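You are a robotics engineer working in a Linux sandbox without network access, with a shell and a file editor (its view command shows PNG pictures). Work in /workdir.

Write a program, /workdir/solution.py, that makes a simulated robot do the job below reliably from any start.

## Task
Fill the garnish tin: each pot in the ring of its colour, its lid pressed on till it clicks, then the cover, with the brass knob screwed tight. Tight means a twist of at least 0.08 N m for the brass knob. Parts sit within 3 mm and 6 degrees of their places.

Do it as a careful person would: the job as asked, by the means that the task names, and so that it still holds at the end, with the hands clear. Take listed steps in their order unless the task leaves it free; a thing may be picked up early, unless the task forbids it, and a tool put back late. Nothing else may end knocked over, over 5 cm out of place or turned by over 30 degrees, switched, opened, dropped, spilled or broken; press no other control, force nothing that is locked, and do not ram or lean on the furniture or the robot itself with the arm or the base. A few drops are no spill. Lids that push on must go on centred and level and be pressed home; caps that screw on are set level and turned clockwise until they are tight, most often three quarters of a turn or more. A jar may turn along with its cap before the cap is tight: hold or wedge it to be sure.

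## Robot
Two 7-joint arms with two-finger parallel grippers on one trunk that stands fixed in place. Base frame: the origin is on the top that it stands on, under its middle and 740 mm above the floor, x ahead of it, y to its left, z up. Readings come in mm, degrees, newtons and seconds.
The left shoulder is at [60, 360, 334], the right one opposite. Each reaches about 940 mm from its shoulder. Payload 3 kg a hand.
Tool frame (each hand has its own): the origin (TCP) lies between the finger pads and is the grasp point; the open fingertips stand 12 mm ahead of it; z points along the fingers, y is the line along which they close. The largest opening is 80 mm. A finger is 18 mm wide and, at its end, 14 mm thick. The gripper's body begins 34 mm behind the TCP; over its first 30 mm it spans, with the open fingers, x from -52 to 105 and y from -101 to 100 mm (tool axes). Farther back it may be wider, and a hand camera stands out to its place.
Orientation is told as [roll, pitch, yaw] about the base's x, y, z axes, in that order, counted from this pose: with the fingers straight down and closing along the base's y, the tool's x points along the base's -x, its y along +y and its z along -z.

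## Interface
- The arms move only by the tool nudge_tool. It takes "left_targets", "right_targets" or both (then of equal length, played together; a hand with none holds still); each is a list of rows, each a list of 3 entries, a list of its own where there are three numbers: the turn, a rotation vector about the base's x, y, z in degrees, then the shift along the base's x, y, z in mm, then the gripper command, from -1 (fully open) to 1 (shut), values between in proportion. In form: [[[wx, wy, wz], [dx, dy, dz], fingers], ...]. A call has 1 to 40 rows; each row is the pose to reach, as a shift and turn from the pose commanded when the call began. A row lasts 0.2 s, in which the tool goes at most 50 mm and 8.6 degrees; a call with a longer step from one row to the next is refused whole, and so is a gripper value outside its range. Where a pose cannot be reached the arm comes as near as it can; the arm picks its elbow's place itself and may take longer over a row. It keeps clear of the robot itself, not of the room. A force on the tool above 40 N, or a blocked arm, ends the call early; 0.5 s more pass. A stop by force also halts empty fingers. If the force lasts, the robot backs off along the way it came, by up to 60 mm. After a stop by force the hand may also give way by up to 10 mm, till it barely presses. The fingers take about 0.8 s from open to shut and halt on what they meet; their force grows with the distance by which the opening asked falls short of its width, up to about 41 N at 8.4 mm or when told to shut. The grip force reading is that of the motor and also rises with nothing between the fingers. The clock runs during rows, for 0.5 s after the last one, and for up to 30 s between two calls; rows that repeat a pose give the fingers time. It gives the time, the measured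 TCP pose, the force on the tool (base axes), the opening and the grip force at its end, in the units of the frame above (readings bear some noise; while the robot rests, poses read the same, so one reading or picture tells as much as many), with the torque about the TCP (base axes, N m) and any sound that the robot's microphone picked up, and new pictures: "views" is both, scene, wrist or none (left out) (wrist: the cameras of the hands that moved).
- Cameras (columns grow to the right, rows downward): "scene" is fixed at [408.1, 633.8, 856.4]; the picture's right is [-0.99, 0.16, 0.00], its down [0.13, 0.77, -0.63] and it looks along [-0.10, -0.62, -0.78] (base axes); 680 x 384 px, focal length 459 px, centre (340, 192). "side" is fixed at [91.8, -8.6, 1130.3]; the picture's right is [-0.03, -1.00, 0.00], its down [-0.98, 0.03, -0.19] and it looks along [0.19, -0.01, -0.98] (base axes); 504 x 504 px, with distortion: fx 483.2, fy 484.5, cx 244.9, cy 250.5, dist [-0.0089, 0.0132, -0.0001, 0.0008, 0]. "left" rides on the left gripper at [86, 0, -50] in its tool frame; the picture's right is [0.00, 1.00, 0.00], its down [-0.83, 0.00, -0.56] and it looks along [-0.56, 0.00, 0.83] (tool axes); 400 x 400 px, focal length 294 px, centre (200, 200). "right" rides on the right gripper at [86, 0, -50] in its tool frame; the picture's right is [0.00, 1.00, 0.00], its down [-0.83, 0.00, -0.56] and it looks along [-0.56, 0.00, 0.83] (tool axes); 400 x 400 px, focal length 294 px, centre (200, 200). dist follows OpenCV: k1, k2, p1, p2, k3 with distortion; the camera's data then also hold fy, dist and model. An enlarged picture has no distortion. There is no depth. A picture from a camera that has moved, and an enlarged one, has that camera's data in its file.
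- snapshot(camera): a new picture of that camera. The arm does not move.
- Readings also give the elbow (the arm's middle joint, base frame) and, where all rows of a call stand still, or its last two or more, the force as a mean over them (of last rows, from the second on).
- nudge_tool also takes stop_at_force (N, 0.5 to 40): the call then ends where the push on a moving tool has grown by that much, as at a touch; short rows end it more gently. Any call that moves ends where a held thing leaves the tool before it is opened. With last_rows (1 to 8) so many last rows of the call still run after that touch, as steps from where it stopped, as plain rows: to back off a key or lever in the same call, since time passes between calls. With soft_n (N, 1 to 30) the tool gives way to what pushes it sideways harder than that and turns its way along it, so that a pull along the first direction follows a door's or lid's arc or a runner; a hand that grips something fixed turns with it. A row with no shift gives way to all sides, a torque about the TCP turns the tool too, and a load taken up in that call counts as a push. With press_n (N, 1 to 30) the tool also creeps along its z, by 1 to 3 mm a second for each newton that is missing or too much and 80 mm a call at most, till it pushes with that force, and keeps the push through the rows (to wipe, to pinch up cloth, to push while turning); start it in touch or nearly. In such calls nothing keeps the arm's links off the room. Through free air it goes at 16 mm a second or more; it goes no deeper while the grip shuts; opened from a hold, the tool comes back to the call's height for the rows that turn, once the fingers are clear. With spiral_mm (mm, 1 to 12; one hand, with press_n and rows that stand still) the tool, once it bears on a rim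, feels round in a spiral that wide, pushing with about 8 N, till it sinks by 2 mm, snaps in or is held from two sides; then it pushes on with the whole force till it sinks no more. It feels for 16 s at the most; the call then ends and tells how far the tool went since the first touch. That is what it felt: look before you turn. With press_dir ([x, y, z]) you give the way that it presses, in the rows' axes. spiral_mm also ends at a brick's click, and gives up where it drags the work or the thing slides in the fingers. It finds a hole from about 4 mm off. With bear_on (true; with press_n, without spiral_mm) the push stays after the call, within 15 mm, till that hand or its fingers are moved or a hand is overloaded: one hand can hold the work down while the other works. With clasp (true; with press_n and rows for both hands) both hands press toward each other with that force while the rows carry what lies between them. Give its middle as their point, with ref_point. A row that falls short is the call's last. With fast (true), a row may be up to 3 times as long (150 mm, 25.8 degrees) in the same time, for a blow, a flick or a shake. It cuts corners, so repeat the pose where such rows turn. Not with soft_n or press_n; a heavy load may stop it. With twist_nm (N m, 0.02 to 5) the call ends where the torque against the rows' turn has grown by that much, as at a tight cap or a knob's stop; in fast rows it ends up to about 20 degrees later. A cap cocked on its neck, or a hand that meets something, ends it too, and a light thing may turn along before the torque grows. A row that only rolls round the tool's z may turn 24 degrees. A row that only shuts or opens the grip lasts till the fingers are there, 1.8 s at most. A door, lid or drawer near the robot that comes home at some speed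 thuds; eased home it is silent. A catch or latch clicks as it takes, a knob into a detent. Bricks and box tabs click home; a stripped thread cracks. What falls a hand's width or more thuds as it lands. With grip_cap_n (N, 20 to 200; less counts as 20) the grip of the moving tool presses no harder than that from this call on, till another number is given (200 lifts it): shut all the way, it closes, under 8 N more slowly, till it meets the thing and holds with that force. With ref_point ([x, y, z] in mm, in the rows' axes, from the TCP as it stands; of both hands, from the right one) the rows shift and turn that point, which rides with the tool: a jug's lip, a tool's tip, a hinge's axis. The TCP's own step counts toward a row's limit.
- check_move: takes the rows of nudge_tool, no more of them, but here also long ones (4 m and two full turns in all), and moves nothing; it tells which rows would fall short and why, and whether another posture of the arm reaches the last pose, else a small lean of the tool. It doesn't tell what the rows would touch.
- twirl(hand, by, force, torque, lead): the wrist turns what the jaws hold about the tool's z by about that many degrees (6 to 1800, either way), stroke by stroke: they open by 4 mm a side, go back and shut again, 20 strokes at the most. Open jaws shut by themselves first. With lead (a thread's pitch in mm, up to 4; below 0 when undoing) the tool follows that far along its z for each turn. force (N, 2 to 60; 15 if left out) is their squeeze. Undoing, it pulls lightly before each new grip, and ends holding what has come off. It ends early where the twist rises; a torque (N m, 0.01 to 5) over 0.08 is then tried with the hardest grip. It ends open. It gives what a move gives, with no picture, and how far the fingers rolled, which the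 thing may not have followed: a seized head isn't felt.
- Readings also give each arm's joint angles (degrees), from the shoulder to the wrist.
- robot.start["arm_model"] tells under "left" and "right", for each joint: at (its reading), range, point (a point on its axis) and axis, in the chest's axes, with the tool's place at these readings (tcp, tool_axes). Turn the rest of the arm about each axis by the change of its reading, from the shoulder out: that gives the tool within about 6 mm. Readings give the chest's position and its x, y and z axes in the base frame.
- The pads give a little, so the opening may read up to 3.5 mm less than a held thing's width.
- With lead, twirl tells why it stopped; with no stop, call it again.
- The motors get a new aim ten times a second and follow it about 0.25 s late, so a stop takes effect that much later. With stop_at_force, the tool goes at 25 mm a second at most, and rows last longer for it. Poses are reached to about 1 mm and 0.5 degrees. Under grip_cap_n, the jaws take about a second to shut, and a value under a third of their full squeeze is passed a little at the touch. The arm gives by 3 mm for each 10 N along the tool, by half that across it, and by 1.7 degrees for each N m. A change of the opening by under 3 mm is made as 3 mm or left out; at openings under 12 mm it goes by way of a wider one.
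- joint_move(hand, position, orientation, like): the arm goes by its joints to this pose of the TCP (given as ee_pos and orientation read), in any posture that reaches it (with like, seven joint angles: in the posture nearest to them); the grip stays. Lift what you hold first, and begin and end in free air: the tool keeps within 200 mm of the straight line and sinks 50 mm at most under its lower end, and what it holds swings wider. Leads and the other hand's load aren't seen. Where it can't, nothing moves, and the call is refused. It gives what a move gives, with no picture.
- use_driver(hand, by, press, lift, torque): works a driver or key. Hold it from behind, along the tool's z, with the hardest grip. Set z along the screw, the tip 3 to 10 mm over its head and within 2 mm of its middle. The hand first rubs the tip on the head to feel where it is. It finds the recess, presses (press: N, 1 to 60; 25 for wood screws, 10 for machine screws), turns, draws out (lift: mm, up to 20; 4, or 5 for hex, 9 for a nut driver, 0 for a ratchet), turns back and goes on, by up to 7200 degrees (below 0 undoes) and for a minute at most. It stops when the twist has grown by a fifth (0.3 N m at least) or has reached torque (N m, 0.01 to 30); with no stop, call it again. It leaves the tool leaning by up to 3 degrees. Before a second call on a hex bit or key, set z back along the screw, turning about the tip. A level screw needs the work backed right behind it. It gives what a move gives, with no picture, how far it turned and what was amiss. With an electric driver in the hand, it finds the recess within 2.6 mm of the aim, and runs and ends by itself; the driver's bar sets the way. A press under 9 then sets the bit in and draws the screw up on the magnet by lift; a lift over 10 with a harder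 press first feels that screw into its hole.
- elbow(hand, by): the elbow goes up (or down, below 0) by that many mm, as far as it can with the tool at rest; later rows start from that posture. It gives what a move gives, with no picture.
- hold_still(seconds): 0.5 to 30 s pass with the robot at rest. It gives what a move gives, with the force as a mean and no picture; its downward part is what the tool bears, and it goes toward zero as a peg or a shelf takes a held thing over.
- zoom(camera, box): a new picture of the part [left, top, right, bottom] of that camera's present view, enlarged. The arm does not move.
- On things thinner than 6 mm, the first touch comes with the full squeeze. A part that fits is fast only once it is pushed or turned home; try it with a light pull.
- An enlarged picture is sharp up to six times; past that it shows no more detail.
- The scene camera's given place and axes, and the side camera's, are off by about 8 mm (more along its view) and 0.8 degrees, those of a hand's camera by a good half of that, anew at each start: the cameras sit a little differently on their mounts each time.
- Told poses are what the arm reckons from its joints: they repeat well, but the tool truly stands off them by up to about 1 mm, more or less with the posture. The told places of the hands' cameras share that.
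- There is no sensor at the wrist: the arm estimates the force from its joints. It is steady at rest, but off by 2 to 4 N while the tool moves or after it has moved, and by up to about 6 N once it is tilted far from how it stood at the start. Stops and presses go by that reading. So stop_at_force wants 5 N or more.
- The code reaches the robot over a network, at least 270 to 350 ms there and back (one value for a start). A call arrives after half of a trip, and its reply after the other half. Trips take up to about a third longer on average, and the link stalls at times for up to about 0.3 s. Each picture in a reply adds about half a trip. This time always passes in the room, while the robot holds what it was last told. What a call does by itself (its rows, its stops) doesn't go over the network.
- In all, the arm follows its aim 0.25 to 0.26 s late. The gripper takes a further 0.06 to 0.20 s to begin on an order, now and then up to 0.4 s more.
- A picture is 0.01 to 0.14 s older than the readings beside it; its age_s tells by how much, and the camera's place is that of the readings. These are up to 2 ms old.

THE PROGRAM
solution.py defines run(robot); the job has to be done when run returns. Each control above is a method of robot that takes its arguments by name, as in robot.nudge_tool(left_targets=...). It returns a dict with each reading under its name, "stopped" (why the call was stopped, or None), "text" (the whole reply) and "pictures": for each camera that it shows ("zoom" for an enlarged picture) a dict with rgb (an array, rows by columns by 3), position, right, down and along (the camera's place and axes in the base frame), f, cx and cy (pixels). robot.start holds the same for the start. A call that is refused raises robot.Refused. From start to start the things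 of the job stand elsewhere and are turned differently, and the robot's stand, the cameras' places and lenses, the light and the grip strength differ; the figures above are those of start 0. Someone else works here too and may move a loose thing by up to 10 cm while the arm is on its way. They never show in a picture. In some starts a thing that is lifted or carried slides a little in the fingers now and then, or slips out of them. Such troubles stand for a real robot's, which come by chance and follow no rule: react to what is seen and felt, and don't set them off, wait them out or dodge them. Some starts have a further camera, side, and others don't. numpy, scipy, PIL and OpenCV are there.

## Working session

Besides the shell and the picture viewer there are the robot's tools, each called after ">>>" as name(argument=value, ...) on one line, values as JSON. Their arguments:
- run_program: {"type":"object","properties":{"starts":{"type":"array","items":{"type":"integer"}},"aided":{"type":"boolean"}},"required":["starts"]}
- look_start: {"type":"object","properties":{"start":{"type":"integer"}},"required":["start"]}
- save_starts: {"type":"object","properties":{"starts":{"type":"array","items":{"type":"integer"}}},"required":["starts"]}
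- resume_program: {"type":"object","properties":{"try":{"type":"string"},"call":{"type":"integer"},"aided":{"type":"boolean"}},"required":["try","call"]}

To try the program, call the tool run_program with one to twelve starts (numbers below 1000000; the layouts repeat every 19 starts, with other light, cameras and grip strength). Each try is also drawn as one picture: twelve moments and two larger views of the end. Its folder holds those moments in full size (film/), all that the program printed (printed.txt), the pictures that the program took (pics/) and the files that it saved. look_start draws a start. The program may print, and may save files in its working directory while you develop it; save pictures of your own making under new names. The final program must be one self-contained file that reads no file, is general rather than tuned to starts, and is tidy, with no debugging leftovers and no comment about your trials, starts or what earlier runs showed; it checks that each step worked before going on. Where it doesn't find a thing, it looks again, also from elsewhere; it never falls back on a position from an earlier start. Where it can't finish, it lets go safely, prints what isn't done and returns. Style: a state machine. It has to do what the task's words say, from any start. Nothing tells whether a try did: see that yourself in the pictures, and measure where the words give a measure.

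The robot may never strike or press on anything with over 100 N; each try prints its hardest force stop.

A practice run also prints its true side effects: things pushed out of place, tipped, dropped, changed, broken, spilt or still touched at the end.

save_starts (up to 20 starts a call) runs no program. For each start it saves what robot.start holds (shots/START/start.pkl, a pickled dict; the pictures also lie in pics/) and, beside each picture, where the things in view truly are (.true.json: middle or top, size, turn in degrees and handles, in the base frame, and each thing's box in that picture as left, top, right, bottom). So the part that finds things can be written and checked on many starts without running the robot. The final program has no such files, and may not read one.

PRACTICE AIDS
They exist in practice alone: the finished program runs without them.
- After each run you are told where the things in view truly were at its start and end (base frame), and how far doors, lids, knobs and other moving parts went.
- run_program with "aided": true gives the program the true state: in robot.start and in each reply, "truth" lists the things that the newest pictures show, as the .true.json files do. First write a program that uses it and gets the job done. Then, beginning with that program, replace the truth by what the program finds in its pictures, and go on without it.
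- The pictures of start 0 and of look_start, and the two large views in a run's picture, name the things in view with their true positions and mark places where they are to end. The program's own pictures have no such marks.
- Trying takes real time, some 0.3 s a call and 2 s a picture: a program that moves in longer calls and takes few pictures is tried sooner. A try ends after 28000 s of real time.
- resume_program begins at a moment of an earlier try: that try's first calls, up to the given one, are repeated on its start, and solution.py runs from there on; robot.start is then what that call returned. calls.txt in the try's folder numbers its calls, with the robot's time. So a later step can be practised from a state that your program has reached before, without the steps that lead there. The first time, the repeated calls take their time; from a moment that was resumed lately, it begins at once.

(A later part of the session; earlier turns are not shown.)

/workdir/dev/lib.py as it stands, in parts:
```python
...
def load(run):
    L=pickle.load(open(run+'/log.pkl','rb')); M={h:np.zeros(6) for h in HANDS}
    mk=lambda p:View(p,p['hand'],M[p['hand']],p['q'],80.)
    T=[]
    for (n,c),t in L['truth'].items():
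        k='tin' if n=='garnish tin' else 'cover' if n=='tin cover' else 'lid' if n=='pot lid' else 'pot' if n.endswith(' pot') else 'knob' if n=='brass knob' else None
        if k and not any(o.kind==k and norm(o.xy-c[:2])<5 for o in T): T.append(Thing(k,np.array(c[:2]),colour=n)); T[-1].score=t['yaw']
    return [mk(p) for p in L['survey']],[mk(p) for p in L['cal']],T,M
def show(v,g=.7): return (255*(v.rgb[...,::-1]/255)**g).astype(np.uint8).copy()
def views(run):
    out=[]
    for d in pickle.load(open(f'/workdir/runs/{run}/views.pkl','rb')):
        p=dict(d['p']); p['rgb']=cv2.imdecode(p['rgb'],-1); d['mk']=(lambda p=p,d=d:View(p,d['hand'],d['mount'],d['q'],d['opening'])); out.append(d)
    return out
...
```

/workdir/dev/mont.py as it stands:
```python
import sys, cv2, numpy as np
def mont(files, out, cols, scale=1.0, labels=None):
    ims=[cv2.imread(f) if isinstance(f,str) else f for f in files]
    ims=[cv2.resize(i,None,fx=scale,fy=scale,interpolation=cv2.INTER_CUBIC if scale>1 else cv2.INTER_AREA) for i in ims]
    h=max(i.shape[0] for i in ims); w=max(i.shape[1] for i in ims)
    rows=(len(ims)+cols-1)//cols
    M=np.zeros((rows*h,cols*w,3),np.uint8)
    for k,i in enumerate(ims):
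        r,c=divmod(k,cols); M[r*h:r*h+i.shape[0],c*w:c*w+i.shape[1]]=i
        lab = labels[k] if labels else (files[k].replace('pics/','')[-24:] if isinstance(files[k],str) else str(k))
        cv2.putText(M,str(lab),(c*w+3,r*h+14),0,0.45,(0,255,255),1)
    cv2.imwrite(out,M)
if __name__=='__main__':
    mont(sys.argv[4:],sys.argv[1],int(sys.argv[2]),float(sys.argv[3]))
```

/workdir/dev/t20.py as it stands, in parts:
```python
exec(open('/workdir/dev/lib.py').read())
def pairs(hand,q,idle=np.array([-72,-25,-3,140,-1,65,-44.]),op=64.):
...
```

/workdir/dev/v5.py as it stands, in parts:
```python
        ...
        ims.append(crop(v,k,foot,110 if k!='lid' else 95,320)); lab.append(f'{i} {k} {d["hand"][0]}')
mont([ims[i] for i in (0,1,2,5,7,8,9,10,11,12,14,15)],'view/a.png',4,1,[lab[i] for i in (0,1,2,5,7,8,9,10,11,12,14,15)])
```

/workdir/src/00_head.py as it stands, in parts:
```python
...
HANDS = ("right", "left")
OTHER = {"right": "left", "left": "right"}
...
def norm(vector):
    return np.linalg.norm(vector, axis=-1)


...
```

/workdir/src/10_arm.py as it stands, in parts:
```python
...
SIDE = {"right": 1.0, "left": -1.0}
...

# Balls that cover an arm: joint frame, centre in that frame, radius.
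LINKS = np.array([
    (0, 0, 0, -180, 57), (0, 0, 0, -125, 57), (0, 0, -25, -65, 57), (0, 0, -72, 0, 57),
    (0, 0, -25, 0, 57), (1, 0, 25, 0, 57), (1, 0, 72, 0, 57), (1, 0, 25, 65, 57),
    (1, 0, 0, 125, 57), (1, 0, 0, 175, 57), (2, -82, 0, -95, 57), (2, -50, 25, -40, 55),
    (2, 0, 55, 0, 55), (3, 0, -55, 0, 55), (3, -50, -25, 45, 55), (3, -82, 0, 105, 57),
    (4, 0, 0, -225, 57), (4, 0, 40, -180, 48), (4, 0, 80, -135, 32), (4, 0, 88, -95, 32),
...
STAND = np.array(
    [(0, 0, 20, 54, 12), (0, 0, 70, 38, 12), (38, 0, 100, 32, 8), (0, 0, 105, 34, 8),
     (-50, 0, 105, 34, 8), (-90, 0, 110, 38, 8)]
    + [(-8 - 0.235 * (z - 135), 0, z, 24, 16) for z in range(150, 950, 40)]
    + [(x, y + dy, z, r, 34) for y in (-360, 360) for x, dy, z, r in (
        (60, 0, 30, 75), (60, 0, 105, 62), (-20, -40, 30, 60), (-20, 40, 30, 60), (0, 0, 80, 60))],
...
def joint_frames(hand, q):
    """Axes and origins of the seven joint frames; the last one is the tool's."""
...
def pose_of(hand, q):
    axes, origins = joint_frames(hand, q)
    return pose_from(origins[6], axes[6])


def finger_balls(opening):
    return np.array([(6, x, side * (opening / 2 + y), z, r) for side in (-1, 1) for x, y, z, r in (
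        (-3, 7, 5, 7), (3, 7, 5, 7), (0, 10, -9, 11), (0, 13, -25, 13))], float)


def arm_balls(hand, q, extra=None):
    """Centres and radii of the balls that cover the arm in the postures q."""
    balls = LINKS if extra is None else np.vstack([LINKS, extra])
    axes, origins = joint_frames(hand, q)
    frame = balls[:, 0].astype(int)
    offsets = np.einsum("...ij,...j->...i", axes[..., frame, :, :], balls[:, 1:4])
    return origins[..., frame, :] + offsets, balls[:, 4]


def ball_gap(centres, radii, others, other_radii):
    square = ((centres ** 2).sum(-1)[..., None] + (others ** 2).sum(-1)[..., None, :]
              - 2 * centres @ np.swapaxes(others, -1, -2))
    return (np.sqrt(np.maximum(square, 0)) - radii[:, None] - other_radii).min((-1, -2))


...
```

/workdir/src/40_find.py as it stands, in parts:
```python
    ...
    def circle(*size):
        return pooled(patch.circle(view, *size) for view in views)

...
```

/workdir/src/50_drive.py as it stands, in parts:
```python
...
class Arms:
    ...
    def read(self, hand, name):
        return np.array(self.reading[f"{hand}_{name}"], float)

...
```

>>> run_program(starts=[0,19,38], aided=true)

```text
start 0: the program ran to its end; ended at 873 s after 409 calls; force stops 4, the hardest at 60 N; side effects: st board is still touched; picture: runs/017_start0/film.png
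truly, at the start (base frame, mm): garnish tin middle [370.0, -24.0, 30.0], turned -84.0 degrees; candied fruit pot middle [200.0, -331.0, 18.0], turned 74.0 degrees; pistachio pot middle [180.0, -202.0, 18.0], turned -16.0 degrees; coconut pot middle [593.0, -320.0, 18.0], turned 115.0 degrees; raisin pot middle [426.0, -200.0, 18.0], turned -10.0 degrees; cashew pot middle [399.0, -459.0, 18.0], turned 53.0 degrees; almond pot middle [291.0, -342.0, 18.0], turned 64.0 degrees; rose petal pot middle [71.0, -230.0, 18.0], turned -11.0 degrees; tin cover middle [416.0, 239.0, 18.0], turned -91.0 degrees; pot lid middle [222.0, 328.0, 10.0], turned -170.0 degrees; pot lid middle [256.0, 141.0, 10.0], turned -117.0 degrees; pot lid middle [97.0, 184.0, 10.0], turned 48.0 degrees; pot lid middle [197.0, 36.0, 10.0], turned -116.0 degrees; pot lid middle [149.0, -71.0, 10.0], turned -149.0 degrees; pot lid middle [327.0, -190.0, 10.0], turned 84.0 degrees; pot lid middle [245.0, -426.0, 10.0], turned -108.0 degrees
truly, at the end (base frame, mm): garnish tin middle [384.0, -29.0, 30.0], turned -86.0 degrees; candied fruit pot middle [200.0, -331.0, 18.0], turned 74.0 degrees; pistachio pot middle [180.0, -202.0, 18.0], turned -16.0 degrees; coconut pot middle [593.0, -320.0, 18.0], turned 115.0 degrees; raisin pot middle [426.0, -200.0, 18.0], turned -10.0 degrees; cashew pot middle [399.0, -459.0, 18.0], turned 53.0 degrees; almond pot middle [229.0, -290.0, 18.0], turned 100.0 degrees; rose petal pot middle [71.0, -230.0, 18.0], turned -11.0 degrees; tin cover middle [416.0, 239.0, 18.0], turned -91.0 degrees; pot lid middle [222.0, 328.0, 10.0], turned -170.0 degrees; pot lid middle [256.0, 141.0, 10.0], turned -117.0 degrees; pot lid middle [97.0, 184.0, 10.0], turned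 48.0 degrees; pot lid middle [197.0, 36.0, 10.0], turned -116.0 degrees; pot lid middle [190.0, -83.0, 10.0], turned -154.0 degrees; pot lid middle [327.0, -190.0, 10.0], turned 84.0 degrees; pot lid middle [245.0, -426.0, 10.0], turned -108.0 degrees
right cross -75 [-72. -25.  -3. 140.  -1.  65. -44.] [6, 49, 0] 78
left cross -75 [-72. -25.  -2. 140.  -1.  65. -44.] [19, 36, 0] 141
right cross -30 [-30. -25.   0. 140.   0.  65. -45.] [15, 95, 0] 208
left cross -30 [-30. -25.  -0. 140.   0.  65. -45.] [38, 72, 0] 269
right stand -75 [-72. -25.  -2. 140.  -1.  65. -44.] [4, 30, 1] 321
left stand -75 [-72. -25.  -2. 140.  -1.  65. -44.] [15, 20, 0] 364
right own -75 [-72. -25.  -2. 140.  -1.  65. -44.] [4, 27, 4] 422
left own -75 [-72. -25.  -3. 140.  -1.  65. -44.] [3, 30, 2] 485

start 19: the program ran to its end; ended at 880 s after 409 calls; force stops 1, the hardest at 149 N; side effects: st pink3 was pushed out of place; st board was pushed out of place; picture: runs/017_start19/film.png
truly, at the start (base frame, mm): garnish tin middle [370.0, -24.0, 30.0], turned -84.0 degrees; candied fruit pot middle [200.0, -331.0, 18.0], turned 74.0 degrees; pistachio pot middle [180.0, -202.0, 18.0], turned -16.0 degrees; coconut pot middle [593.0, -320.0, 18.0], turned 115.0 degrees; raisin pot middle [426.0, -200.0, 18.0], turned -10.0 degrees; cashew pot middle [399.0, -459.0, 18.0], turned 53.0 degrees; almond pot middle [291.0, -342.0, 18.0], turned 64.0 degrees; rose petal pot middle [71.0, -230.0, 18.0], turned -11.0 degrees; tin cover middle [416.0, 239.0, 18.0], turned -91.0 degrees; pot lid middle [222.0, 328.0, 10.0], turned -170.0 degrees; pot lid middle [256.0, 141.0, 10.0], turned -117.0 degrees; pot lid middle [197.0, 36.0, 10.0], turned -116.0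 degrees; pot lid middle [149.0, -71.0, 10.0], turned -149.0 degrees; pot lid middle [327.0, -190.0, 10.0], turned 84.0 degrees; pot lid middle [245.0, -426.0, 10.0], turned -108.0 degrees; brass knob middle [466.0, -321.0, 13.0], turned -45.0 degrees
truly, at the end (base frame, mm): garnish tin middle [378.0, 31.0, 30.0], turned -105.0 degrees; candied fruit pot middle [200.0, -331.0, 18.0], turned 74.0 degrees; pistachio pot middle [130.0, -220.0, 18.0], turned -8.0 degrees; coconut pot middle [593.0, -320.0, 18.0], turned 115.0 degrees; raisin pot middle [328.0, -110.0, 18.0], turned -84.0 degrees; cashew pot middle [399.0, -459.0, 18.0], turned 53.0 degrees; almond pot middle [170.0, -194.0, 18.0], turned -102.0 degrees; rose petal pot middle [71.0, -230.0, 18.0], turned -11.0 degrees; tin cover middle [416.0, 239.0, 18.0], turned -91.0 degrees; pot lid middle [222.0, 328.0, 10.0], turned -170.0 degrees; pot lid middle [256.0, 141.0, 10.0], turned -117.0 degrees; pot lid middle [97.0, 184.0, 10.0], turned 48.0 degrees; pot lid middle [197.0, 36.0, 10.0], turned -116.0 degrees; pot lid middle [149.0, -71.0, 10.0], turned -149.0 degrees; pot lid middle [314.0, -187.0, 10.0], turned 95.0 degrees; pot lid middle [245.0, -426.0, 10.0], turned -108.0 degrees
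right cross -75 [-72. -25.  -3. 140.  -1.  65. -44.] [9, 44, 2] 73
left cross -75 [-72. -25.  -2. 140.  -1.  65. -44.] [27, 28, 0] 130
right cross -30 [-30. -25.   0. 140.   0.  65. -45.] [16, 92, 2] 204
left cross -30 [-30. -25.   0. 140.   0.  65. -45.] [52, 58, 0] 257
right stand -75 [-72. -25.  -3. 140.  -1.  65. -44.] [1, 34, 0] 312
left stand -75 [-72. -25.  -2. 140.  -1.  65. -44.] [12, 23, 0] 362
right own -75 [-72. -25.  -3. 140.  -1.  65. -44.] [3, 32, 0] 431
left own -75 [-72. -25.  -3. 140.  -1.  65. -44.] [4, 30, 1] 492

start 38: the program ran to its end; ended at 876 s after 410 calls; force stops 1, the hardest at 63 N; side effects: st pink3 tipped; st board was pushed out of place; st pink3 was pushed out of place; picture: runs/017_start38/film.png
truly, at the start (base frame, mm): garnish tin middle [370.0, -24.0, 30.0], turned -84.0 degrees; candied fruit pot middle [200.0, -331.0, 18.0], turned 74.0 degrees; pistachio pot middle [180.0, -202.0, 18.0], turned -16.0 degrees; coconut pot middle [593.0, -320.0, 18.0], turned 115.0 degrees; raisin pot middle [426.0, -200.0, 18.0], turned -10.0 degrees; cashew pot middle [399.0, -459.0, 18.0], turned 53.0 degrees; almond pot middle [291.0, -342.0, 18.0], turned 64.0 degrees; rose petal pot middle [71.0, -230.0, 18.0], turned -11.0 degrees; tin cover middle [416.0, 239.0, 18.0], turned -91.0 degrees; pot lid middle [222.0, 328.0, 10.0], turned -170.0 degrees; pot lid middle [256.0, 141.0, 10.0], turned -117.0 degrees; pot lid middle [97.0, 184.0, 10.0], turned 48.0 degrees; pot lid middle [197.0, 36.0, 10.0], turned -116.0 degrees; pot lid middle [149.0, -71.0, 10.0], turned -149.0 degrees; pot lid middle [327.0, -190.0, 10.0], turned 84.0 degrees; pot lid middle [245.0, -426.0, 10.0], turned -108.0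 degrees
truly, at the end (base frame, mm): garnish tin middle [393.0, -33.0, 30.0], turned -89.0 degrees; candied fruit pot middle [200.0, -331.0, 18.0], turned 74.0 degrees; pistachio pot middle [157.0, -206.0, 18.0], turned -1.0 degrees; coconut pot middle [593.0, -320.0, 18.0], turned 115.0 degrees; raisin pot middle [426.0, -200.0, 18.0], turned -10.0 degrees; cashew pot middle [399.0, -459.0, 18.0], turned 53.0 degrees; almond pot middle [275.0, -302.0, 18.0], turned 94.0 degrees; rose petal pot middle [71.0, -230.0, 18.0], turned -11.0 degrees; tin cover middle [416.0, 239.0, 18.0], turned -91.0 degrees; pot lid middle [278.0, 323.0, 10.0], turned -170.0 degrees; pot lid middle [256.0, 141.0, 10.0], turned -117.0 degrees; pot lid middle [97.0, 184.0, 10.0], turned 48.0 degrees; pot lid middle [197.0, 36.0, 10.0], turned -116.0 degrees; pot lid middle [149.0, -71.0, 10.0], turned -149.0 degrees; pot lid middle [327.0, -190.0, 10.0], turned 84.0 degrees; pot lid middle [245.0, -426.0, 10.0], turned -108.0 degrees
right cross -75 [-72. -25.  -3. 140.  -1.  65. -44.] [13, 42, 0] 68
left cross -75 [-72. -25.  -2. 140.  -1.  65. -44.] [26, 29, 0] 125
right cross -30 [-30. -25.  -0. 140.  -0.  65. -45.] [17, 93, 0] 200
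left cross -30 [-30. -25.  -0. 140.  -0.  65. -45.] [53, 57, 0] 253
right stand -75 [-72. -25.  -2. 140.  -1.  65. -44.] [2, 33, 0] 311
left stand -75 [-72. -25.  -3. 140.  -1.  65. -44.] [12, 23, 0] 359
right own -75 [-72. -25.  -3. 140.  -1.  65. -44.] [3, 30, 2] 418
left own -75 [-72. -25.  -3. 140.  -1.  65. -44.] [2, 32, 1] 485
```

```bash
cd /workdir; cat > dev/t21.py <<'EOF'
exec(open('/workdir/dev/lib.py').read())
L=[l for r in sorted(glob.glob('runs/017_*')) for l in pickle.load(open(r+'/log.pkl','rb'))]
print(len(L),'dev from like',np.percentile([abs(l[6]-l[3]).max() for l in L if l[5]==1],[50,80,90,95,100]),'time ref',np.mean([l[7] for l in L if l[5]==0]))
import matplotlib; matplotlib.use('Agg'); import matplotlib.pyplot as plt
fig,ax=plt.subplots(2,4,figsize=(18,9))
for k,h in enumerate(HANDS):
    for l in L:
        if l[0]!=h or l[5]==2: continue
        dev=abs(l[6]-l[3]).max()>6 and l[5]==1
        q=l[3]; c,r=arm_balls(h,q,finger_balls(64.)); o,ro=arm_balls(OTHER[h],l[4],finger_balls(64.))
        D=(norm(c[:,None]-o)-r[:,None]-ro).min(); S=(norm(c[7:,None]-STAND[:,:3])-r[7:,None]-STAND[:,3]); col='r' if l[5]==0 else 'orange' if dev else 'g'
        E=joint_frames(h,q)[1][2]; nm=len(STAND)-10
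        ax[k,0].plot(D,S[:,:nm].min(),'.',c=col); ax[k,1].plot(E[1],E[0],'.',c=col); ax[k,2].plot(E[1],E[2],'.',c=col); ax[k,3].plot(D,S[:,nm:].min(),'.',c=col)
    for a,t in zip(ax[k],('other vs mast','elbow y,x','elbow y,z','other vs feet')): a.set_title(h+' '+t); a.grid()
plt.tight_layout(); plt.savefig('view/a.png',dpi=70)
EOF
python3 dev/t21.py
```

```text
1080 dev from like [ 1.65  3.66  4.88  6.68 38.37] time ref 0.2499270075932145Traceback (most recent call last):
  File "/workdir/dev/t21.py", line 4, in <module>
    import matplotlib; matplotlib.use('Agg'); import matplotlib.pyplot as plt
    ^^^^^^^^^^^^^^^^^
ModuleNotFoundError: No module named 'matplotlib'
```

```bash
cd /workdir; cat >> dev/lib.py <<'EOF'
def scatter(P,C,title,size=400):
    P=np.array(P,float); lo,hi=P.min(0)-5,P.max(0)+5; im=np.full((size,size,3),255,np.uint8); f=lambda p:(int((p[0]-lo[0])/(hi[0]-lo[0])*size),int(size-(p[1]-lo[1])/(hi[1]-lo[1])*size))
    for a in (0,1):
        st=[s for s in (1,2,5,10,20,50,100,200) if (hi[a]-lo[a])/s<12][0]
        for v in np.arange(np.ceil(lo[a]/st)*st,hi[a],st):
            p,q=lo.copy(),hi.copy(); p[a]=q[a]=v; cv2.line(im,f(p),f(q),(225,225,225)); cv2.putText(im,f'{v:.0f}',(f(p)[0]+1,f(p)[1]-2),0,.35,(0,0,0))
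    for p,c in zip(P,C): cv2.circle(im,f(p),2,c,-1)
    cv2.putText(im,title,(40,14),0,.5,(120,0,0)); cv2.rectangle(im,(0,0),(size-1,size-1),0); return im
EOF
cat > dev/t21.py <<'EOF'
exec(open('/workdir/dev/lib.py').read())
L=[l for r in sorted(glob.glob('runs/017_*')) for l in pickle.load(open(r+'/log.pkl','rb'))]
rows=[]
for k,h in enumerate(HANDS):
    P=[[],[],[],[]]; C=[]
    for l in L:
        if l[0]!=h or l[5]==2: continue
        dev=abs(l[6]-l[3]).max()>6 and l[5]==1
        q=l[3]; c,r=arm_balls(h,q,finger_balls(64.)); o,ro=arm_balls(OTHER[h],l[4],finger_balls(64.))
        D=min((norm(c[:,None]-o)-r[:,None]-ro).min(),200); S=np.minimum(norm(c[7:,None]-STAND[:,:3])-r[7:,None]-STAND[:,3],200); C.append((0,0,255) if l[5]==0 else (0,170,255) if dev else (0,160,0))
        E=joint_frames(h,q)[1][2]; nm=len(STAND)-10
        for p,v in zip(P,((D,S[:,:nm].min()),(E[1],E[0]),(E[1],E[2]),(D,S[:,nm:].min()))): p.append(v)
    rows.append(np.hstack([scatter(p,C,h+' '+t) for p,t in zip(P,('other vs mast','elbow y,x','elbow y,z','other vs feet'))]))
cv2.imwrite('view/a.png',np.vstack(rows))
EOF
python3 dev/t21.py
```

```text
(no output)
```

View /workdir/view/a.png

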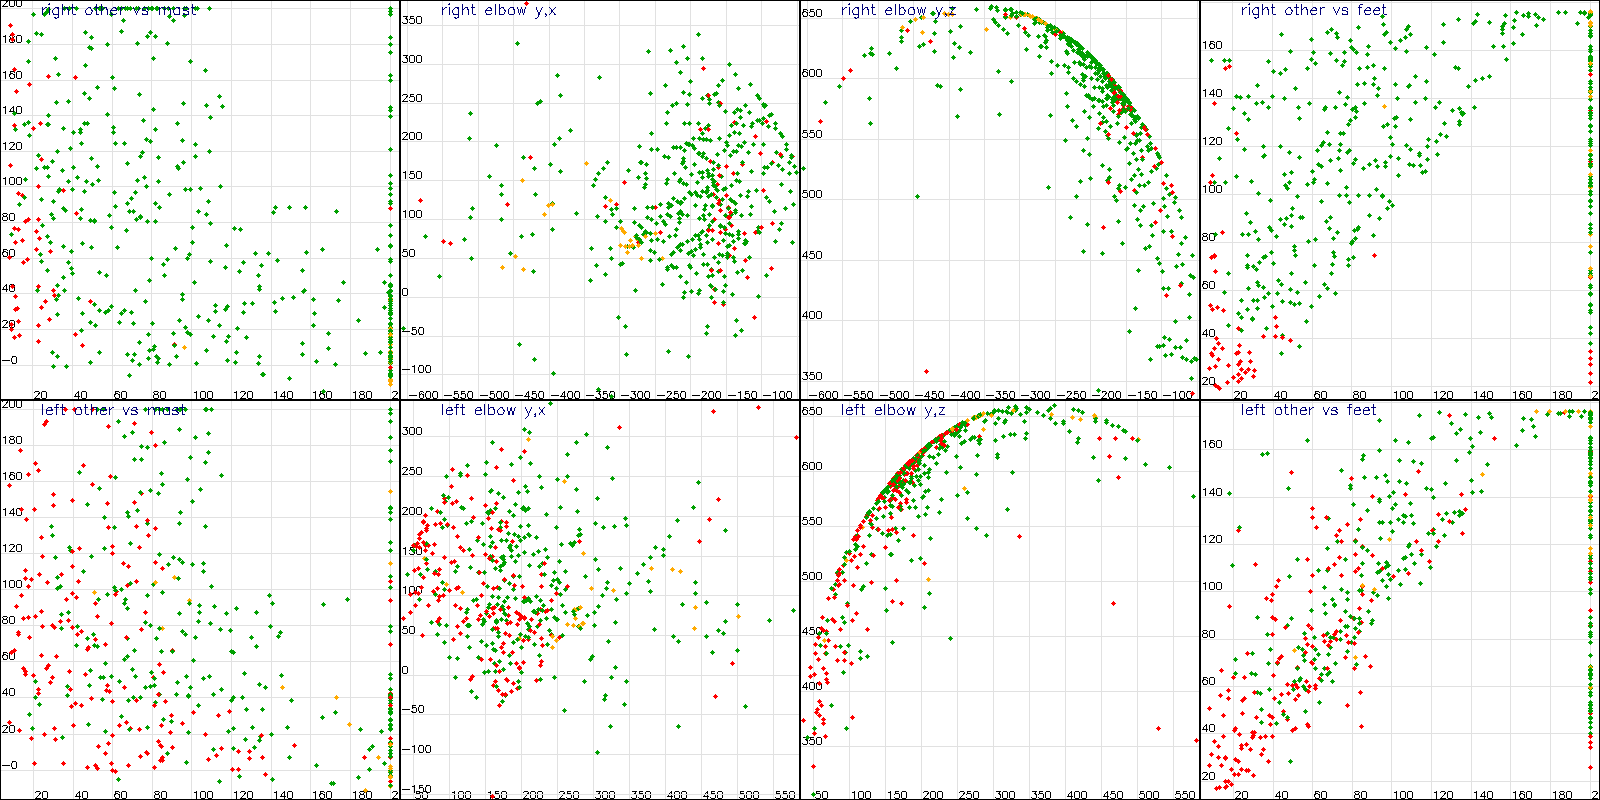

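```bash
cd /workdir; cat > dev/t22.py <<'EOF'
exec(open('/workdir/dev/lib.py').read())
L=[l for r in sorted(glob.glob('runs/017_*')) for l in pickle.load(open(r+'/log.pkl','rb')) if l[5]==0 or (l[5]==1)]
H=np.array([l[0] for l in L]); Q=np.array([l[6] if l[5] else l[3] for l in L]); I=np.array([l[4] for l in L]); Y=np.array([l[5] for l in L]); F=np.array([l[1] for l in L])
L0=LINKS.copy(); nm=len(STAND)-10
def feats(h):
    m=H==h; c,r=arm_balls(h,Q[m],finger_balls(64.)); o,ro=arm_balls(OTHER[h],I[m],finger_balls(64.))
    return np.c_[ball_gap(c[:,7:],r[7:],o,ro),ball_gap(c[:,7:],r[7:],STAND[:6,:3],STAND[:6,3]),ball_gap(c[:,7:],r[7:],STAND[6:nm,:3],STAND[6:nm,3]),ball_gap(c[:,7:],r[7:],STAND[nm:,:3],STAND[nm:,3]),ball_gap(c[:,16:],r[16:],c[:,:7],r[:7]),ball_gap(c[:,26:],r[26:],c[:,13:20],r[13:20])],Y[m]
def best(X,y):
    t=np.array([25,12,16,34,25,25.])
    for it in range(3):
        for k in range(6):
            c=np.arange(-30,90.); e=[(((X>np.where(np.arange(6)==k,v,t)).all(1))!=y).sum() for v in c]; t[k]=np.median(c[e==np.min(e)])
    p=(X>t).all(1); return t,(p&(y==0)).sum(),(~p&(y==1)).sum()
if __name__=='__main__':
  for name,fr in (('asis',()),('4',(4,)),('23',(2,3)),('234',(2,3,4))):
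    LINKS[:]=L0; LINKS[np.isin(LINKS[:,0],fr),2]*=-1
    for h in HANDS: print(name,h,*best(*feats(h)))
EOF
python3 dev/t22.py
```

```text
asis right [ 16.5 -22.5 -16.   41.   14.   29.5] 9 8
asis left [ 50.  -21.   16.   45.  -13.   29.5] 72 48
4 right [ 17.5 -22.5 -18.   41.  -18.5  29.5] 20 5
4 left [ 17.  -21.   -2.   43.   15.5  29.5] 9 6
23 right [ 16.5 -22.5 -16.   41.   14.   29.5] 9 8
23 left [ 50.  -21.   16.   45.  -13.   29.5] 72 48
234 right [ 17.5 -22.5 -18.   41.  -18.5  29.5] 20 5
234 left [ 17.  -21.   -2.   43.   15.5  29.5] 9 6
```

```bash
cd /workdir; python3 - <<'EOF'
p='src/10_arm.py'; s=open(p).read()
s=s.replace('''axes[..., frame, :, :], balls[:, 1:4])''','''axes[..., frame, :, :], balls[:, 1:4] * [1, SIDE[hand], 1])''')
s=s.replace("# Balls that cover an arm: joint frame, centre in that frame, radius.","# Balls that cover the right arm (the left is its mirror image): joint frame, centre, radius.")
open(p,'w').write(s)
EOF
cat > dev/t23.py <<'EOF'
__name__='x'; exec(open('/workdir/dev/t22.py').read())
X,y=map(np.concatenate,zip(*[feats(h) for h in HANDS])); idx=np.concatenate([np.where(H==h)[0] for h in HANDS])
t,a,b=best(X,y); print(t,a,b); p=(X>t).all(1)
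for i in np.where(p!=y)[0]:
    k=idx[i]; h=H[k]; c,r=arm_balls(h,Q[k],finger_balls(64.)); S=norm(c[7:,None]-STAND[nm:,:3])-r[7:,None]-STAND[nm:,3]; u,v=np.unravel_index(S.argmin(),S.shape)
    print('acc' if y[i] else 'REF',h,F[k],X[i].round(),'ball',u+7,(c[u+7]-[60,np.sign(c[u+7,1])*360,0]).round(),Q[k].round(),'from',abs(L[k][2]-L[k][3]).max().round())
print('stops')
for l in [l for r in sorted(glob.glob('runs/017_*')) for l in pickle.load(open(r+'/log.pkl','rb')) if l[5]==2]:
    c,r=arm_balls(l[0],l[6],finger_balls(64.)); print(l[0],l[1],pose_of(l[0],l[6]).round(),'lowest',(c[7:,2]-r[7:]).min().round(),'stand',ball_gap(c[7:],r[7:],STAND[:nm,:3],STAND[:nm,3]).round(),'move',abs(l[2]-l[3]).max().round())
EOF
python3 dev/t23.py
```

```text
[ 17.  -22.5  -2.   41.   14.   29.5] 21 13
REF right cross [ 42. 162. 198.  49. 297. 147.] ball 42 [103. -66. 161.] [ 30.  46.  47. 106.   5.  63.  57.] from 26.0
acc right cross [ 10. 267. 131.  83. 377. 142.] ball 42 [165.  18. 136.] [ 65.  58.   9.  70.  -3.  40. -24.] from 81.0
acc right cross [ 11. 198. 143. 105. 348. 129.] ball 26 [184. -57. 196.] [ 64.  46.  13.  91. -43.  50. -66.] from 69.0
acc right cross [ 11. 272.  81. 156. 364. 148.] ball 7 [-20.  53. 375.] [  84.   51.  -23.   76.   21.   56. -136.] from 32.0
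REF right stand [ 92.  25.  11.  74. 178. 147.] ball 31 [ -65. -163.  129.] [  31.   36.   54.  134.  -53.   36. -186.] from 29.0
REF right own [419. 351. 262. 155.  25. 136.] ball 21 [200.  31. 286.] [-71. -12.  64. 170. -31.  12. 105.] from 75.0
acc right cross [ 44.  74.  20.  34. 258. 147.] ball 47 [ -74. -134.   68.] [ 57.  35.  36. 120. -35.  35.  47.] from 20.0
REF right cross [ 42.  85. 112.  45. 252. 145.] ball 42 [ 88. -86. 150.] [ 46.  30.  36. 126.  20.  28.  78.] from 12.0
acc right cross [ 14. 183.  91. 115. 390. 136.] ball 31 [197.  40. 116.] [ 75.  70. -11.  48.  12.  64.  78.] from 29.0
REF right own [510. 360. 283. 114.  25. 123.] ball 21 [ 109. -139.  254.] [  0.  13. -53. 166. -78.  -9. -93.] from 45.0
REF right cross [ 28. 100.  44.  44. 271. 141.] ball 36 [ 84. -76. 169.] [106.  25. -21. 123.  15.  35. -90.] from 42.0
REF right cross [ 18. 289. 157. 154. 361. 129.] ball 42 [ 206. -108.  161.] [ 61.  47.  10.  83.  -9.  51. -66.] from 59.0
acc right cross [ 16. 132.  93.  59. 289. 146.] ball 36 [126. -67. 130.] [  89.   30.  -10.  119.   10.   31. -103.] from 7.0
REF right stand [ 22.  92.  65. 125. 283. 147.] ball 29 [  78. -188.  154.] [ 82.  20.  -0. 123.  -7.  59. -12.] from 31.0
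REF right stand [205.  -1.  26. 176. 134. 140.] ball 7 [-22.  11. 399.] [  65.    1.   19.  164.   -1.   16. -111.] from 27.0
acc right stand [ 54.  65.   7.  37. 263. 144.] ball 47 [ -57. -138.   57.] [ 70.  31.  20. 124. -26.  27.  45.] from 57.0
acc right own [424. 295. 248.  38.  27.  92.] ball 31 [ 67. -84. 167.] [ 45.  80. -75. 167.  74. 109. -44.] from 37.0
REF left cross [ 18.  73.  65.  94. 269. 148.] ball 26 [ 53. 171. 198.] [ 56.  31.  29. 119. -31.  58.  -9.] from 75.0
REF left cross [ 20. 172.  79.  89. 292. 136.] ball 42 [ 76. 156. 130.] [ 95.  34. -20. 115.  20.  34. -39.] from 52.0
acc left cross [ 13. 239.  52. 133. 351. 146.] ball 42 [217.  26. 121.] [ 92.  56. -34.  82.  35.  53. -15.] from 16.0
REF left own [346.  43.  56.  45.  31. 125.] ball 21 [114. -83. 185.] [  -6.   39.   39.  165. -118.   -7. -186.] from 28.0
REF left cross [ 22. 252. 147.  78. 339. 148.] ball 36 [139.  62. 166.] [  66.   38.    5.   97.   -5.   45. -183.] from 34.0
REF left cross [ 21.  85.  55.  42. 230. 137.] ball 36 [ 49. 104. 161.] [ 43.  26.  39. 129. -30.  34. -81.] from 45.0
acc left cross [ 11. 200. 195.  62. 313. 137.] ball 42 [111.  96. 119.] [ 50.  47.  28. 103.  25.  13. -77.] from 73.0
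acc left stand [ 47.  79.  -2.  46. 219. 146.] ball 31 [ 27. 124. 142.] [  51.   26.   38.  132.  -32.   31. -129.] from 47.0
acc left own [557. 396. 330.  40.  46. 112.] ball 42 [ 75. 101. 117.] [ -91.   20.    9.  160. -133.  -22.    5.] from 94.0
REF left cross [ 26. 201. 181.  55. 321. 147.] ball 42 [130.  21. 155.] [ 51.  41.  24. 101. -32.  35.  42.] from 36.0
REF left cross [ 71. 166. 144.  82. 277. 147.] ball 36 [ 97. 131. 145.] [  49.   30.   23.  120.  -21.   34. -159.] from 31.0
acc left cross [ 49.  55.  -1.  28. 274. 147.] ball 31 [-90. 136.  86.] [  70.   32.   27.  118.  -32.   61. -191.] from 32.0
REF left cross [ 51.  72.  80.  42. 198. 148.] ball 31 [ 36. 122. 119.] [  20.   48.   59.  127.  -64.   45. -171.] from 14.0
REF left cross [ 40. 133.  50.  47. 261. 145.] ball 36 [ 59. 105. 160.] [  97.   22.  -16.  129.    6.   28. -126.] from 50.0
REF left cross [ 22. 141. 104.  83. 279. 147.] ball 31 [100. 113. 183.] [ 94.  28. -21. 120.  50.  36.  72.] from 18.0
REF left cross [ 50. 158. 181.  41. 299. 147.] ball 42 [ 99.  79. 120.] [ 27.  53.  50. 104.  -9.  64.  57.] from 36.0
REF left cross [ 44.  38.  55.  57. 208. 116.] ball 31 [ 27. 120. 178.] [  49.   36.   24.  134.  -48.  -17. -180.] from 42.0
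stops
right stand [ 106.  115.   25. -106.  -13.] lowest 3.0 stand 24.0 move 160.0
right own [ 233. -113.   86. -119.    2.] lowest 61.0 stand 68.0 move 232.0
right own [ 236. -111.   86. -122.    4.] lowest 61.0 stand 71.0 move 125.0
right own [ 240. -113.   86. -123.    4.] lowest 61.0 stand 75.0 move 124.0
right own [199. -43.  25. 141.  -8.] lowest 9.0 stand 93.0 move 166.0
left own [302. 422.  43. -75.   5.] lowest 29.0 stand 273.0 move 75.0
left own [282. 570.  33. -74.  22.] lowest 14.0 stand 295.0 move 179.0
right cross [ 134.  144.  100. -139.   27.] lowest 76.0 stand 4.0 move 239.0
right cross [ 153.  143.  106. -162.   20.] lowest 79.0 stand -4.0 move 215.0
left own [288. 495.  27.  66.  -5.] lowest 10.0 stand 275.0 move 157.0
right own [190. -65.  78. 121. -33.] lowest 53.0 stand 105.0 move 97.0
right own [  92. -126.   87.   54.   -9.] lowest 73.0 stand -4.0 move 75.0
left own [240. 475.  58. -23. -17.] lowest 22.0 stand 280.0 move 103.0
```

```bash
cd /workdir; cat > dev/slides.py <<'EOF'
import re,sys,numpy as np
for run in sys.argv[1:]:
    ref=None; out=[]; st=''; kind=''
    for l in open(run+'/log.txt'):
        if l[0].isupper(): st=l.split()[0]
        if l.startswith('  plan'): kind=re.search('pot|lid|cover|knob',l)[0]
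        if st=='APPROACH': ref=None
        m=re.search(r'in hand \[(.*?)\] tilt (\d+)',l)
        if m and st not in('CHECK','FINISH'):
            v=np.r_[np.array(m[1].split(),float),int(m[2])]
            if ref is None: ref=v
            if abs(v-ref)[:3].max()>1.7 or abs(v-ref)[3]>3: out.append(f'{kind} {st} call {l.split()[0]} {(v-ref).round(1)}'); ref=v
    print(run,*out,sep='\n   ')
EOF
python3 dev/slides.py runs/016_start*; f=runs/016_start3/log.txt; sed -n '612,626p;745,768p' $f | cut -c1-200;  f=runs/016_start1/log.txt; grep -n -B12 -A3 "^SURVEY" $f | sed -n 6,30p | cut -c1-180
```

```text
runs/016_start0
   pot PUT_ASIDE call 257 [-0.2 -3.6  0.4  0. ]
runs/016_start1
runs/016_start3
   pot CARRY call 80 [-130.7   38.    73.9   90. ]
   lid PRESS_ON call 558 [ 0.3 -0.1 -0.7  5. ]
   lid PRESS_ON call 562 [-0.2  0.5 -1.2 -4. ]
runs/016_start5
   pot PUT_ASIDE call 79 [-1.9 -0.3 -0.2  0. ]
    460 joint l  t910 [430.5 -70.2 369.6 -68.8 -26.2] F [-1. -2. -3.] Mz 0.1 op 63.7 q [ 55 -10  -6 134  -2  28 -20]  
    461 joint l  t913 [200.  -25.9 110.   15.   -0.1] F [ 0. -1.  0.] Mz 0.09 op 63.7 q [ 80   4 -10 154   2  21  84]  
    462 view 163 
      locate pot [200.31 -25.93] 0.0 14.0 -> [196.77 -25.74] 0.23
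    463 check every row is in reach
GRASP [681s]
    464 nudge l  t915 [197.7 -25.2  60.3  15.    0. ] F [ 0. -1. -0.] Mz 0.09 op 63.7 q [ 78  14  -7 153   7  13  81]  
      truth new candied fruit pot [202. -28.  24.] 150.0
    465 nudge l {'stop_at_force': 8} t918 [196.2 -26.2  30.4  15.    0. ] F [-1. -1. -1.] Mz 0.19 op 63.7 q [ 76  20  -4 152   9   9  79]  
      truth new candied fruit pot [201. -25.  24.] 152.0
    466 nudge l {'grip_cap_n': 25.0} t920 [196.2 -26.2  30.2  15.    0. ] F [-1. -1. -1.] Mz 0.19 op 55.8 q [ 76  20  -4 152   9   9  79]  
TROUBLE the fingers closed to 56 mm on the pot
RECOVER [685s]
    467 nudge l  t922 [196.2 -26.2  30.2  15.    0. ] F [-1. -1. -1.] Mz 0.2 op 55.9 q [ 76  20  -4 152   9   9  79]  
      truth new candied fruit pot [201. -25. 103.] 152.0
    550 view 190 in hand [-1.1  0.3 12.7] tilt 0
    551 nudge r  t1085 [ 377.  -221.3  110.   149.8   -0.1] F [-0.  2. -1.] Mz -0.02 op 12.6 q [  24   -4   -1  166   -1   19 -126] in hand [-1.   0.2 13. ] tilt 1 
CARRY [801s]
    552 nudge r  t1088 [340.1  88.5 110.  169.4  -0.1] F [1. 1. 1.] Mz 0.02 op 12.6 q [  46   19   12  132   -7   30 -106] in hand [-1.   0.7 13. ] tilt 0 
AIM [803s]
    553 view 191 in hand [-1.   0.7 13. ] tilt 0
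      locate tin [340.01  88.04] 0.0 12.0 -> [339.76  87.73] 0.49
      locate_tin [340.01  88.04  19.5 ] 12.0 -> [339.76  87.73  19.5 ] 0.49
      locate pot [339.76  87.73] 4.0 2.5 -> [341.13  89.38] 0.28
      locate_load lid [340.1  88.5 110.  169.4  -0.1] -> [ 3.27 -2.7 ] 0.35
    554 nudge r  t1089 [341.1  89.5 109.9 169.8  -0.1] F [0. 1. 1.] Mz 0.04 op 12.6 q [  46   19   12  131   -7   30 -107] in hand [-1.   0.7 12.9] tilt 0 
PRESS_ON [804s]
    555 nudge r  t1091 [341.   88.8  63.6 169.2   0.3] F [-1.  4.  3.] Mz -0.11 op 12.6 q [  47   25   10  130  -10   25 -104] in hand [-1.1 -0.1 12.6] tilt 1 
    556 nudge r {'stop_at_force': 6} t1093 [340.8  89.4  59.9 169.7   0.2] F [-1.  3.  2.] Mz 0.1 op 12.6 q [  47   26   10  130  -11   24 -104] in hand [-0.8  0.6 12.9] tilt 1 ['stopped in row 5 (rig
    557 nudge r {'stop_at_force': 6} t1094 [341.   89.4  59.6 169.7   0.2] F [-1.  3.  2.] Mz 0.05 op 12.6 q [  47   26   10  130  -11   24 -104] in hand [-1.   0.6 12.6] tilt 2 ['stopped in row 3 (ri
    558 nudge r {'press_n': 22} t1097 [341.8  90.1  58.  169.6   0. ] F [-5. -2. 21.] Mz 0.04 op 12.8 q [  47   26   10  130  -11   25 -104] in hand [-0.8  0.2 12. ] tilt 5 
    559 nudge r  t1098 [342.1  89.6  58.1 169.6  -0.2] F [-2.  2. 10.] Mz 0.09 op 12.8 q [  46   26   10  130  -11   24 -104] in hand [-0.9  0.8 12.1] tilt 4 
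    560 nudge r {'press_n': 30} t1101 [342.2  89.9  57.8 169.6   0. ] F [-5. -7. 29.] Mz 0.08 op 12.8 q [  47   26   10  130  -11   25 -104] in hand [-1.   1.1 11.8] tilt 5 
    561 nudge r  t1102 [342.1  89.7  58.  169.5   0. ] F [-0.  0. 10.] Mz 0.08 op 12.7 q [  46   26   10  130  -11   24 -104] in hand [-1.   0.9 12. ] tilt 4 
      truth new raisin pot [401. 110.  22.] -106.0
      truth new cashew pot [352. 153.  22.] 163.0
    562 nudge r {'press_n': 30, 'spiral_mm': 3} t1119 [340.1  88.2  55.8 168.6  -0.3] F [-3.  2.  8.] Mz -0.04 op 12.4 q [  44   26   12  131  -12   22 -103] in hand [-1.   0.7 10.8] tilt 1 ['the righ
    563 nudge r  t1120 [340.6  87.7  55.3 168.2  -0.2] F [-1.  4.  4.] Mz 0.03 op 12.4 q [  45   26   12  130  -12   24 -102] in hand [-0.6 -0.2 11.3] tilt 0 
TROUBLE the lid does not click
71-CHOOSE [110s]
72-  plan red pot left grip [ 191. -280.   32.  240.  -12.] hover [ 185. -251.] to [ 260. -170.   32.  270.  -12.] aside ring 0
73-APPROACH [111s]
74-    64 joint r  t141 [ 500.7 -468.9  502.2  -10.8  -22.5] F [-3. -3.  0.] Mz -0.11 op 80.0 q [-20 -32   5 132   2  57  -6]  
75-    65 joint r  t144 [ 166.1 -757.9  361.2  -30.     0. ] F [-1. -0. -1.] Mz -0.12 op 80.0 q [-72 -25  -2 140  -1  65 -44]  
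76-    66 nudge l  t145 [166.8 757.2 360.3  30.1   0.1] F [-0. -0.  1.] Mz 0.02 op 64.0 q [-72 -25  -2 140  -1  65 -44]  
77-    67 joint l  t149 [536.6 197.6 415.2 -50.2 -15.9] F [ 0.  2. -0.] Mz -0.02 op 64.0 q [ -8 -19  22 129  18  56 -45]  
78-      truth new candied fruit pot [ 239. -257.   18.] 133.0
79-    68 joint l  t152 [ 185.2 -249.9  109.8 -119.8  -12. ] F [ 0.  1. -0.] Mz 0.09 op 64.0 q [ 66  29  12 118   7  26 -50]  
80-      truth new candied fruit pot [ 248. -252.   18.] 133.0
81-    69 view 26 
82-      locate pot [ 190.97 -279.92] 0.0 14.0 -> [ 203.97 -268.26] 0.03
83:SURVEY [128s]
84-    70 nudge l  t155 [ 184.6 -250.7  169.7 -119.8  -12. ] F [2. 2. 1.] Mz 0.04 op 64.0 q [ 66  22  12 118   6  32 -48]  
85-    71 nudge l  t156 [ 185.4 -250.6  169.9 -119.9  -12. ] F [ 1.  0. -1.] Mz 0.03 op 80.0 q [ 65  22  13 118   7  32 -49]  
86-    72 joint l  t159 [ 449.8  187.   473.9 -121.2    7.2] F [-1. -1. -2.] Mz 0.04 op 80.0 q [  10  -38   13  140    5   56 -101]  
```

```bash
cd /workdir; grep -h "spiral" runs/016_start[13]/log.txt | cut -c150-; grep -h "heard" runs/01[36]_start*/log.txt | sed -E 's/ q \[.*\] in hand/ /' | cut -c1-190 | head -20; sed -n '768,776p' runs/016_start3/log.txt | cut -c1-200
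```

```text
    7 -190] in hand [-1.3  0.1 11.6] tilt 0 ['the left tool went since the first touch: [2.7, 1.7, 0.1]']
22 -103] in hand [-1.   0.7 10.8] tilt 1 ['the right tool went since the first touch: [-1.8, -1.6, -2.0]']
    218 nudge l {'press_n': 22} t486 [413.7 -28.6  57.4 -93.2  -0.3] F [-4.  3. 22.] Mz 0.19 op 12.5 q [ 59  26 -10 131  12  23 -54] ['heard: snap']
    241 nudge r {'press_n': 22} t528 [473.9   1.4  56.6  -3.9  -0.3] F [-4. -6. 23.] Mz 0.2 op 12.5 q [ 47  28  -6 127   6  25  41] ['heard: snap']
    264 nudge l {'press_n': 22} t569 [418.2  37.9  55.9 -64.6  -0.4] F [-5.  5. 20.] Mz 0.24 op 12.5 q [ 56  22 -12 140  14  19 -33] ['heard: snap']
    286 nudge r {'press_n': 22} t609 [359.9   8.8  57.1 175.2   0. ] F [-1. -4. 22.] Mz 0.2 op 12.5 q [  25   22   22  140  -24   20 -107] ['heard: snap']
    325 nudge l {'press_n': 22} t679 [354.5 -57.9  56.5  26.1  -0.2] F [-2.  6. 22.] Mz 0.41 op 12.5 q [ 67  24 -11 134  12  22  72] ['heard: snap']
    360 nudge r {'press_n': 22} t744 [410.3 -93.8  56.6 -64.7   0.4] F [-5. -3. 21.] Mz 0.22 op 12.5 q [ 54  18 -14 147  17  16  90] ['heard: snap']
    395 nudge l {'press_n': 22} t804 [469.1 -65.1  56.8  -3.7  -0.1] F [-4.  5. 23.] Mz 0.18 op 12.5 q [ 47  32  -1 118   2  30  41] ['heard: snap']
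    269 nudge r {'press_n': 22} t514 [354.6  90.8  56.6 -27.8  -0.1] F [-5. -5. 21.] Mz -0.06 op 12.7  [-1.6 -0.1 12.6] tilt 0 ['heard: snap']
    289 nudge r {'press_n': 22} t543 [410.8 126.8  56.2  34.1  -0.4] F [-5. -4. 19.] Mz 0.04 op 12.7  [-0.2  0.1 12.2] tilt 1 ['heard: snap']
    312 nudge l {'press_n': 22} t584 [ 352.7  155.1   57.2 -117.     0. ] F [-5.  3. 22.] Mz 0.16 op 12.7  [ 0.   0.3 13.2] tilt 0 ['heard: snap']
    330 nudge l {'stop_at_force': 6} t610 [ 296.6  119.2   57.2 -237.5    0. ] F [ 1.  2. -2.] Mz 0.2 op 12.7  [-0.5 -0.7 12.2] tilt 0 ['heard: snap', 'stopped in row 5 (left hand): TOUCH']
    470 nudge l  t925 [196.5 -26.2 170.9  15.1  -0.2] F [-1. -2. -1.] Mz -0.06 op 52.9 q [ 79  -7  -9 154  -2  33  87]  ['heard: thud', 'stopped in row 3 (left hand): the held thing left the
TROUBLE the lid does not click
RECOVER [853s]
    564 view 192 in hand [-0.4  0.8 11.3] tilt 0
    565 nudge r  t1122 [340.9  87.5 109.3 168.2  -0.3] F [-1.  3. -1.] Mz -0.07 op 12.4 q [  42   19   15  132   -9   30 -104] in hand [-0.7  0.7 11.3] tilt 0 
    566 view 193 in hand [-0.7  0.7 11.3] tilt 0
FINISH [856s]
    567 nudge r  t1124 [340.8  87.5 109.1 168.2  -0.3] F [-1.  3. -1.] Mz -0.07 op 21.4 q [  42   19   15  132   -9   30 -104] in hand [-1.3  1.  65.1] tilt 0 
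    568 nudge r  t1126 [340.6  87.3 250.1 168.2  -0.4] F [-0.  2.  1.] Mz -0.01 op 21.4 q [  39    3   19  128   -1   49 -110]  
END 859
```

```bash
cd /workdir; cat > dev/v6.py <<'EOF'
exec(open('/workdir/dev/lib.py').read())
V=views(sys.argv[1]); ims=[show(V[int(i)]['mk']()) for i in sys.argv[2:]]
while len(ims)%min(4,len(ims)): ims.append(ims[0]*0)
n=min(4,len(ims)); cv2.imwrite('/workdir/view/a.png',np.vstack([np.hstack(ims[i:i+n]) for i in range(0,len(ims),n)]))
EOF
python3 dev/v6.py 016_start3 28 163 191 192
```

```text
(no output)
```

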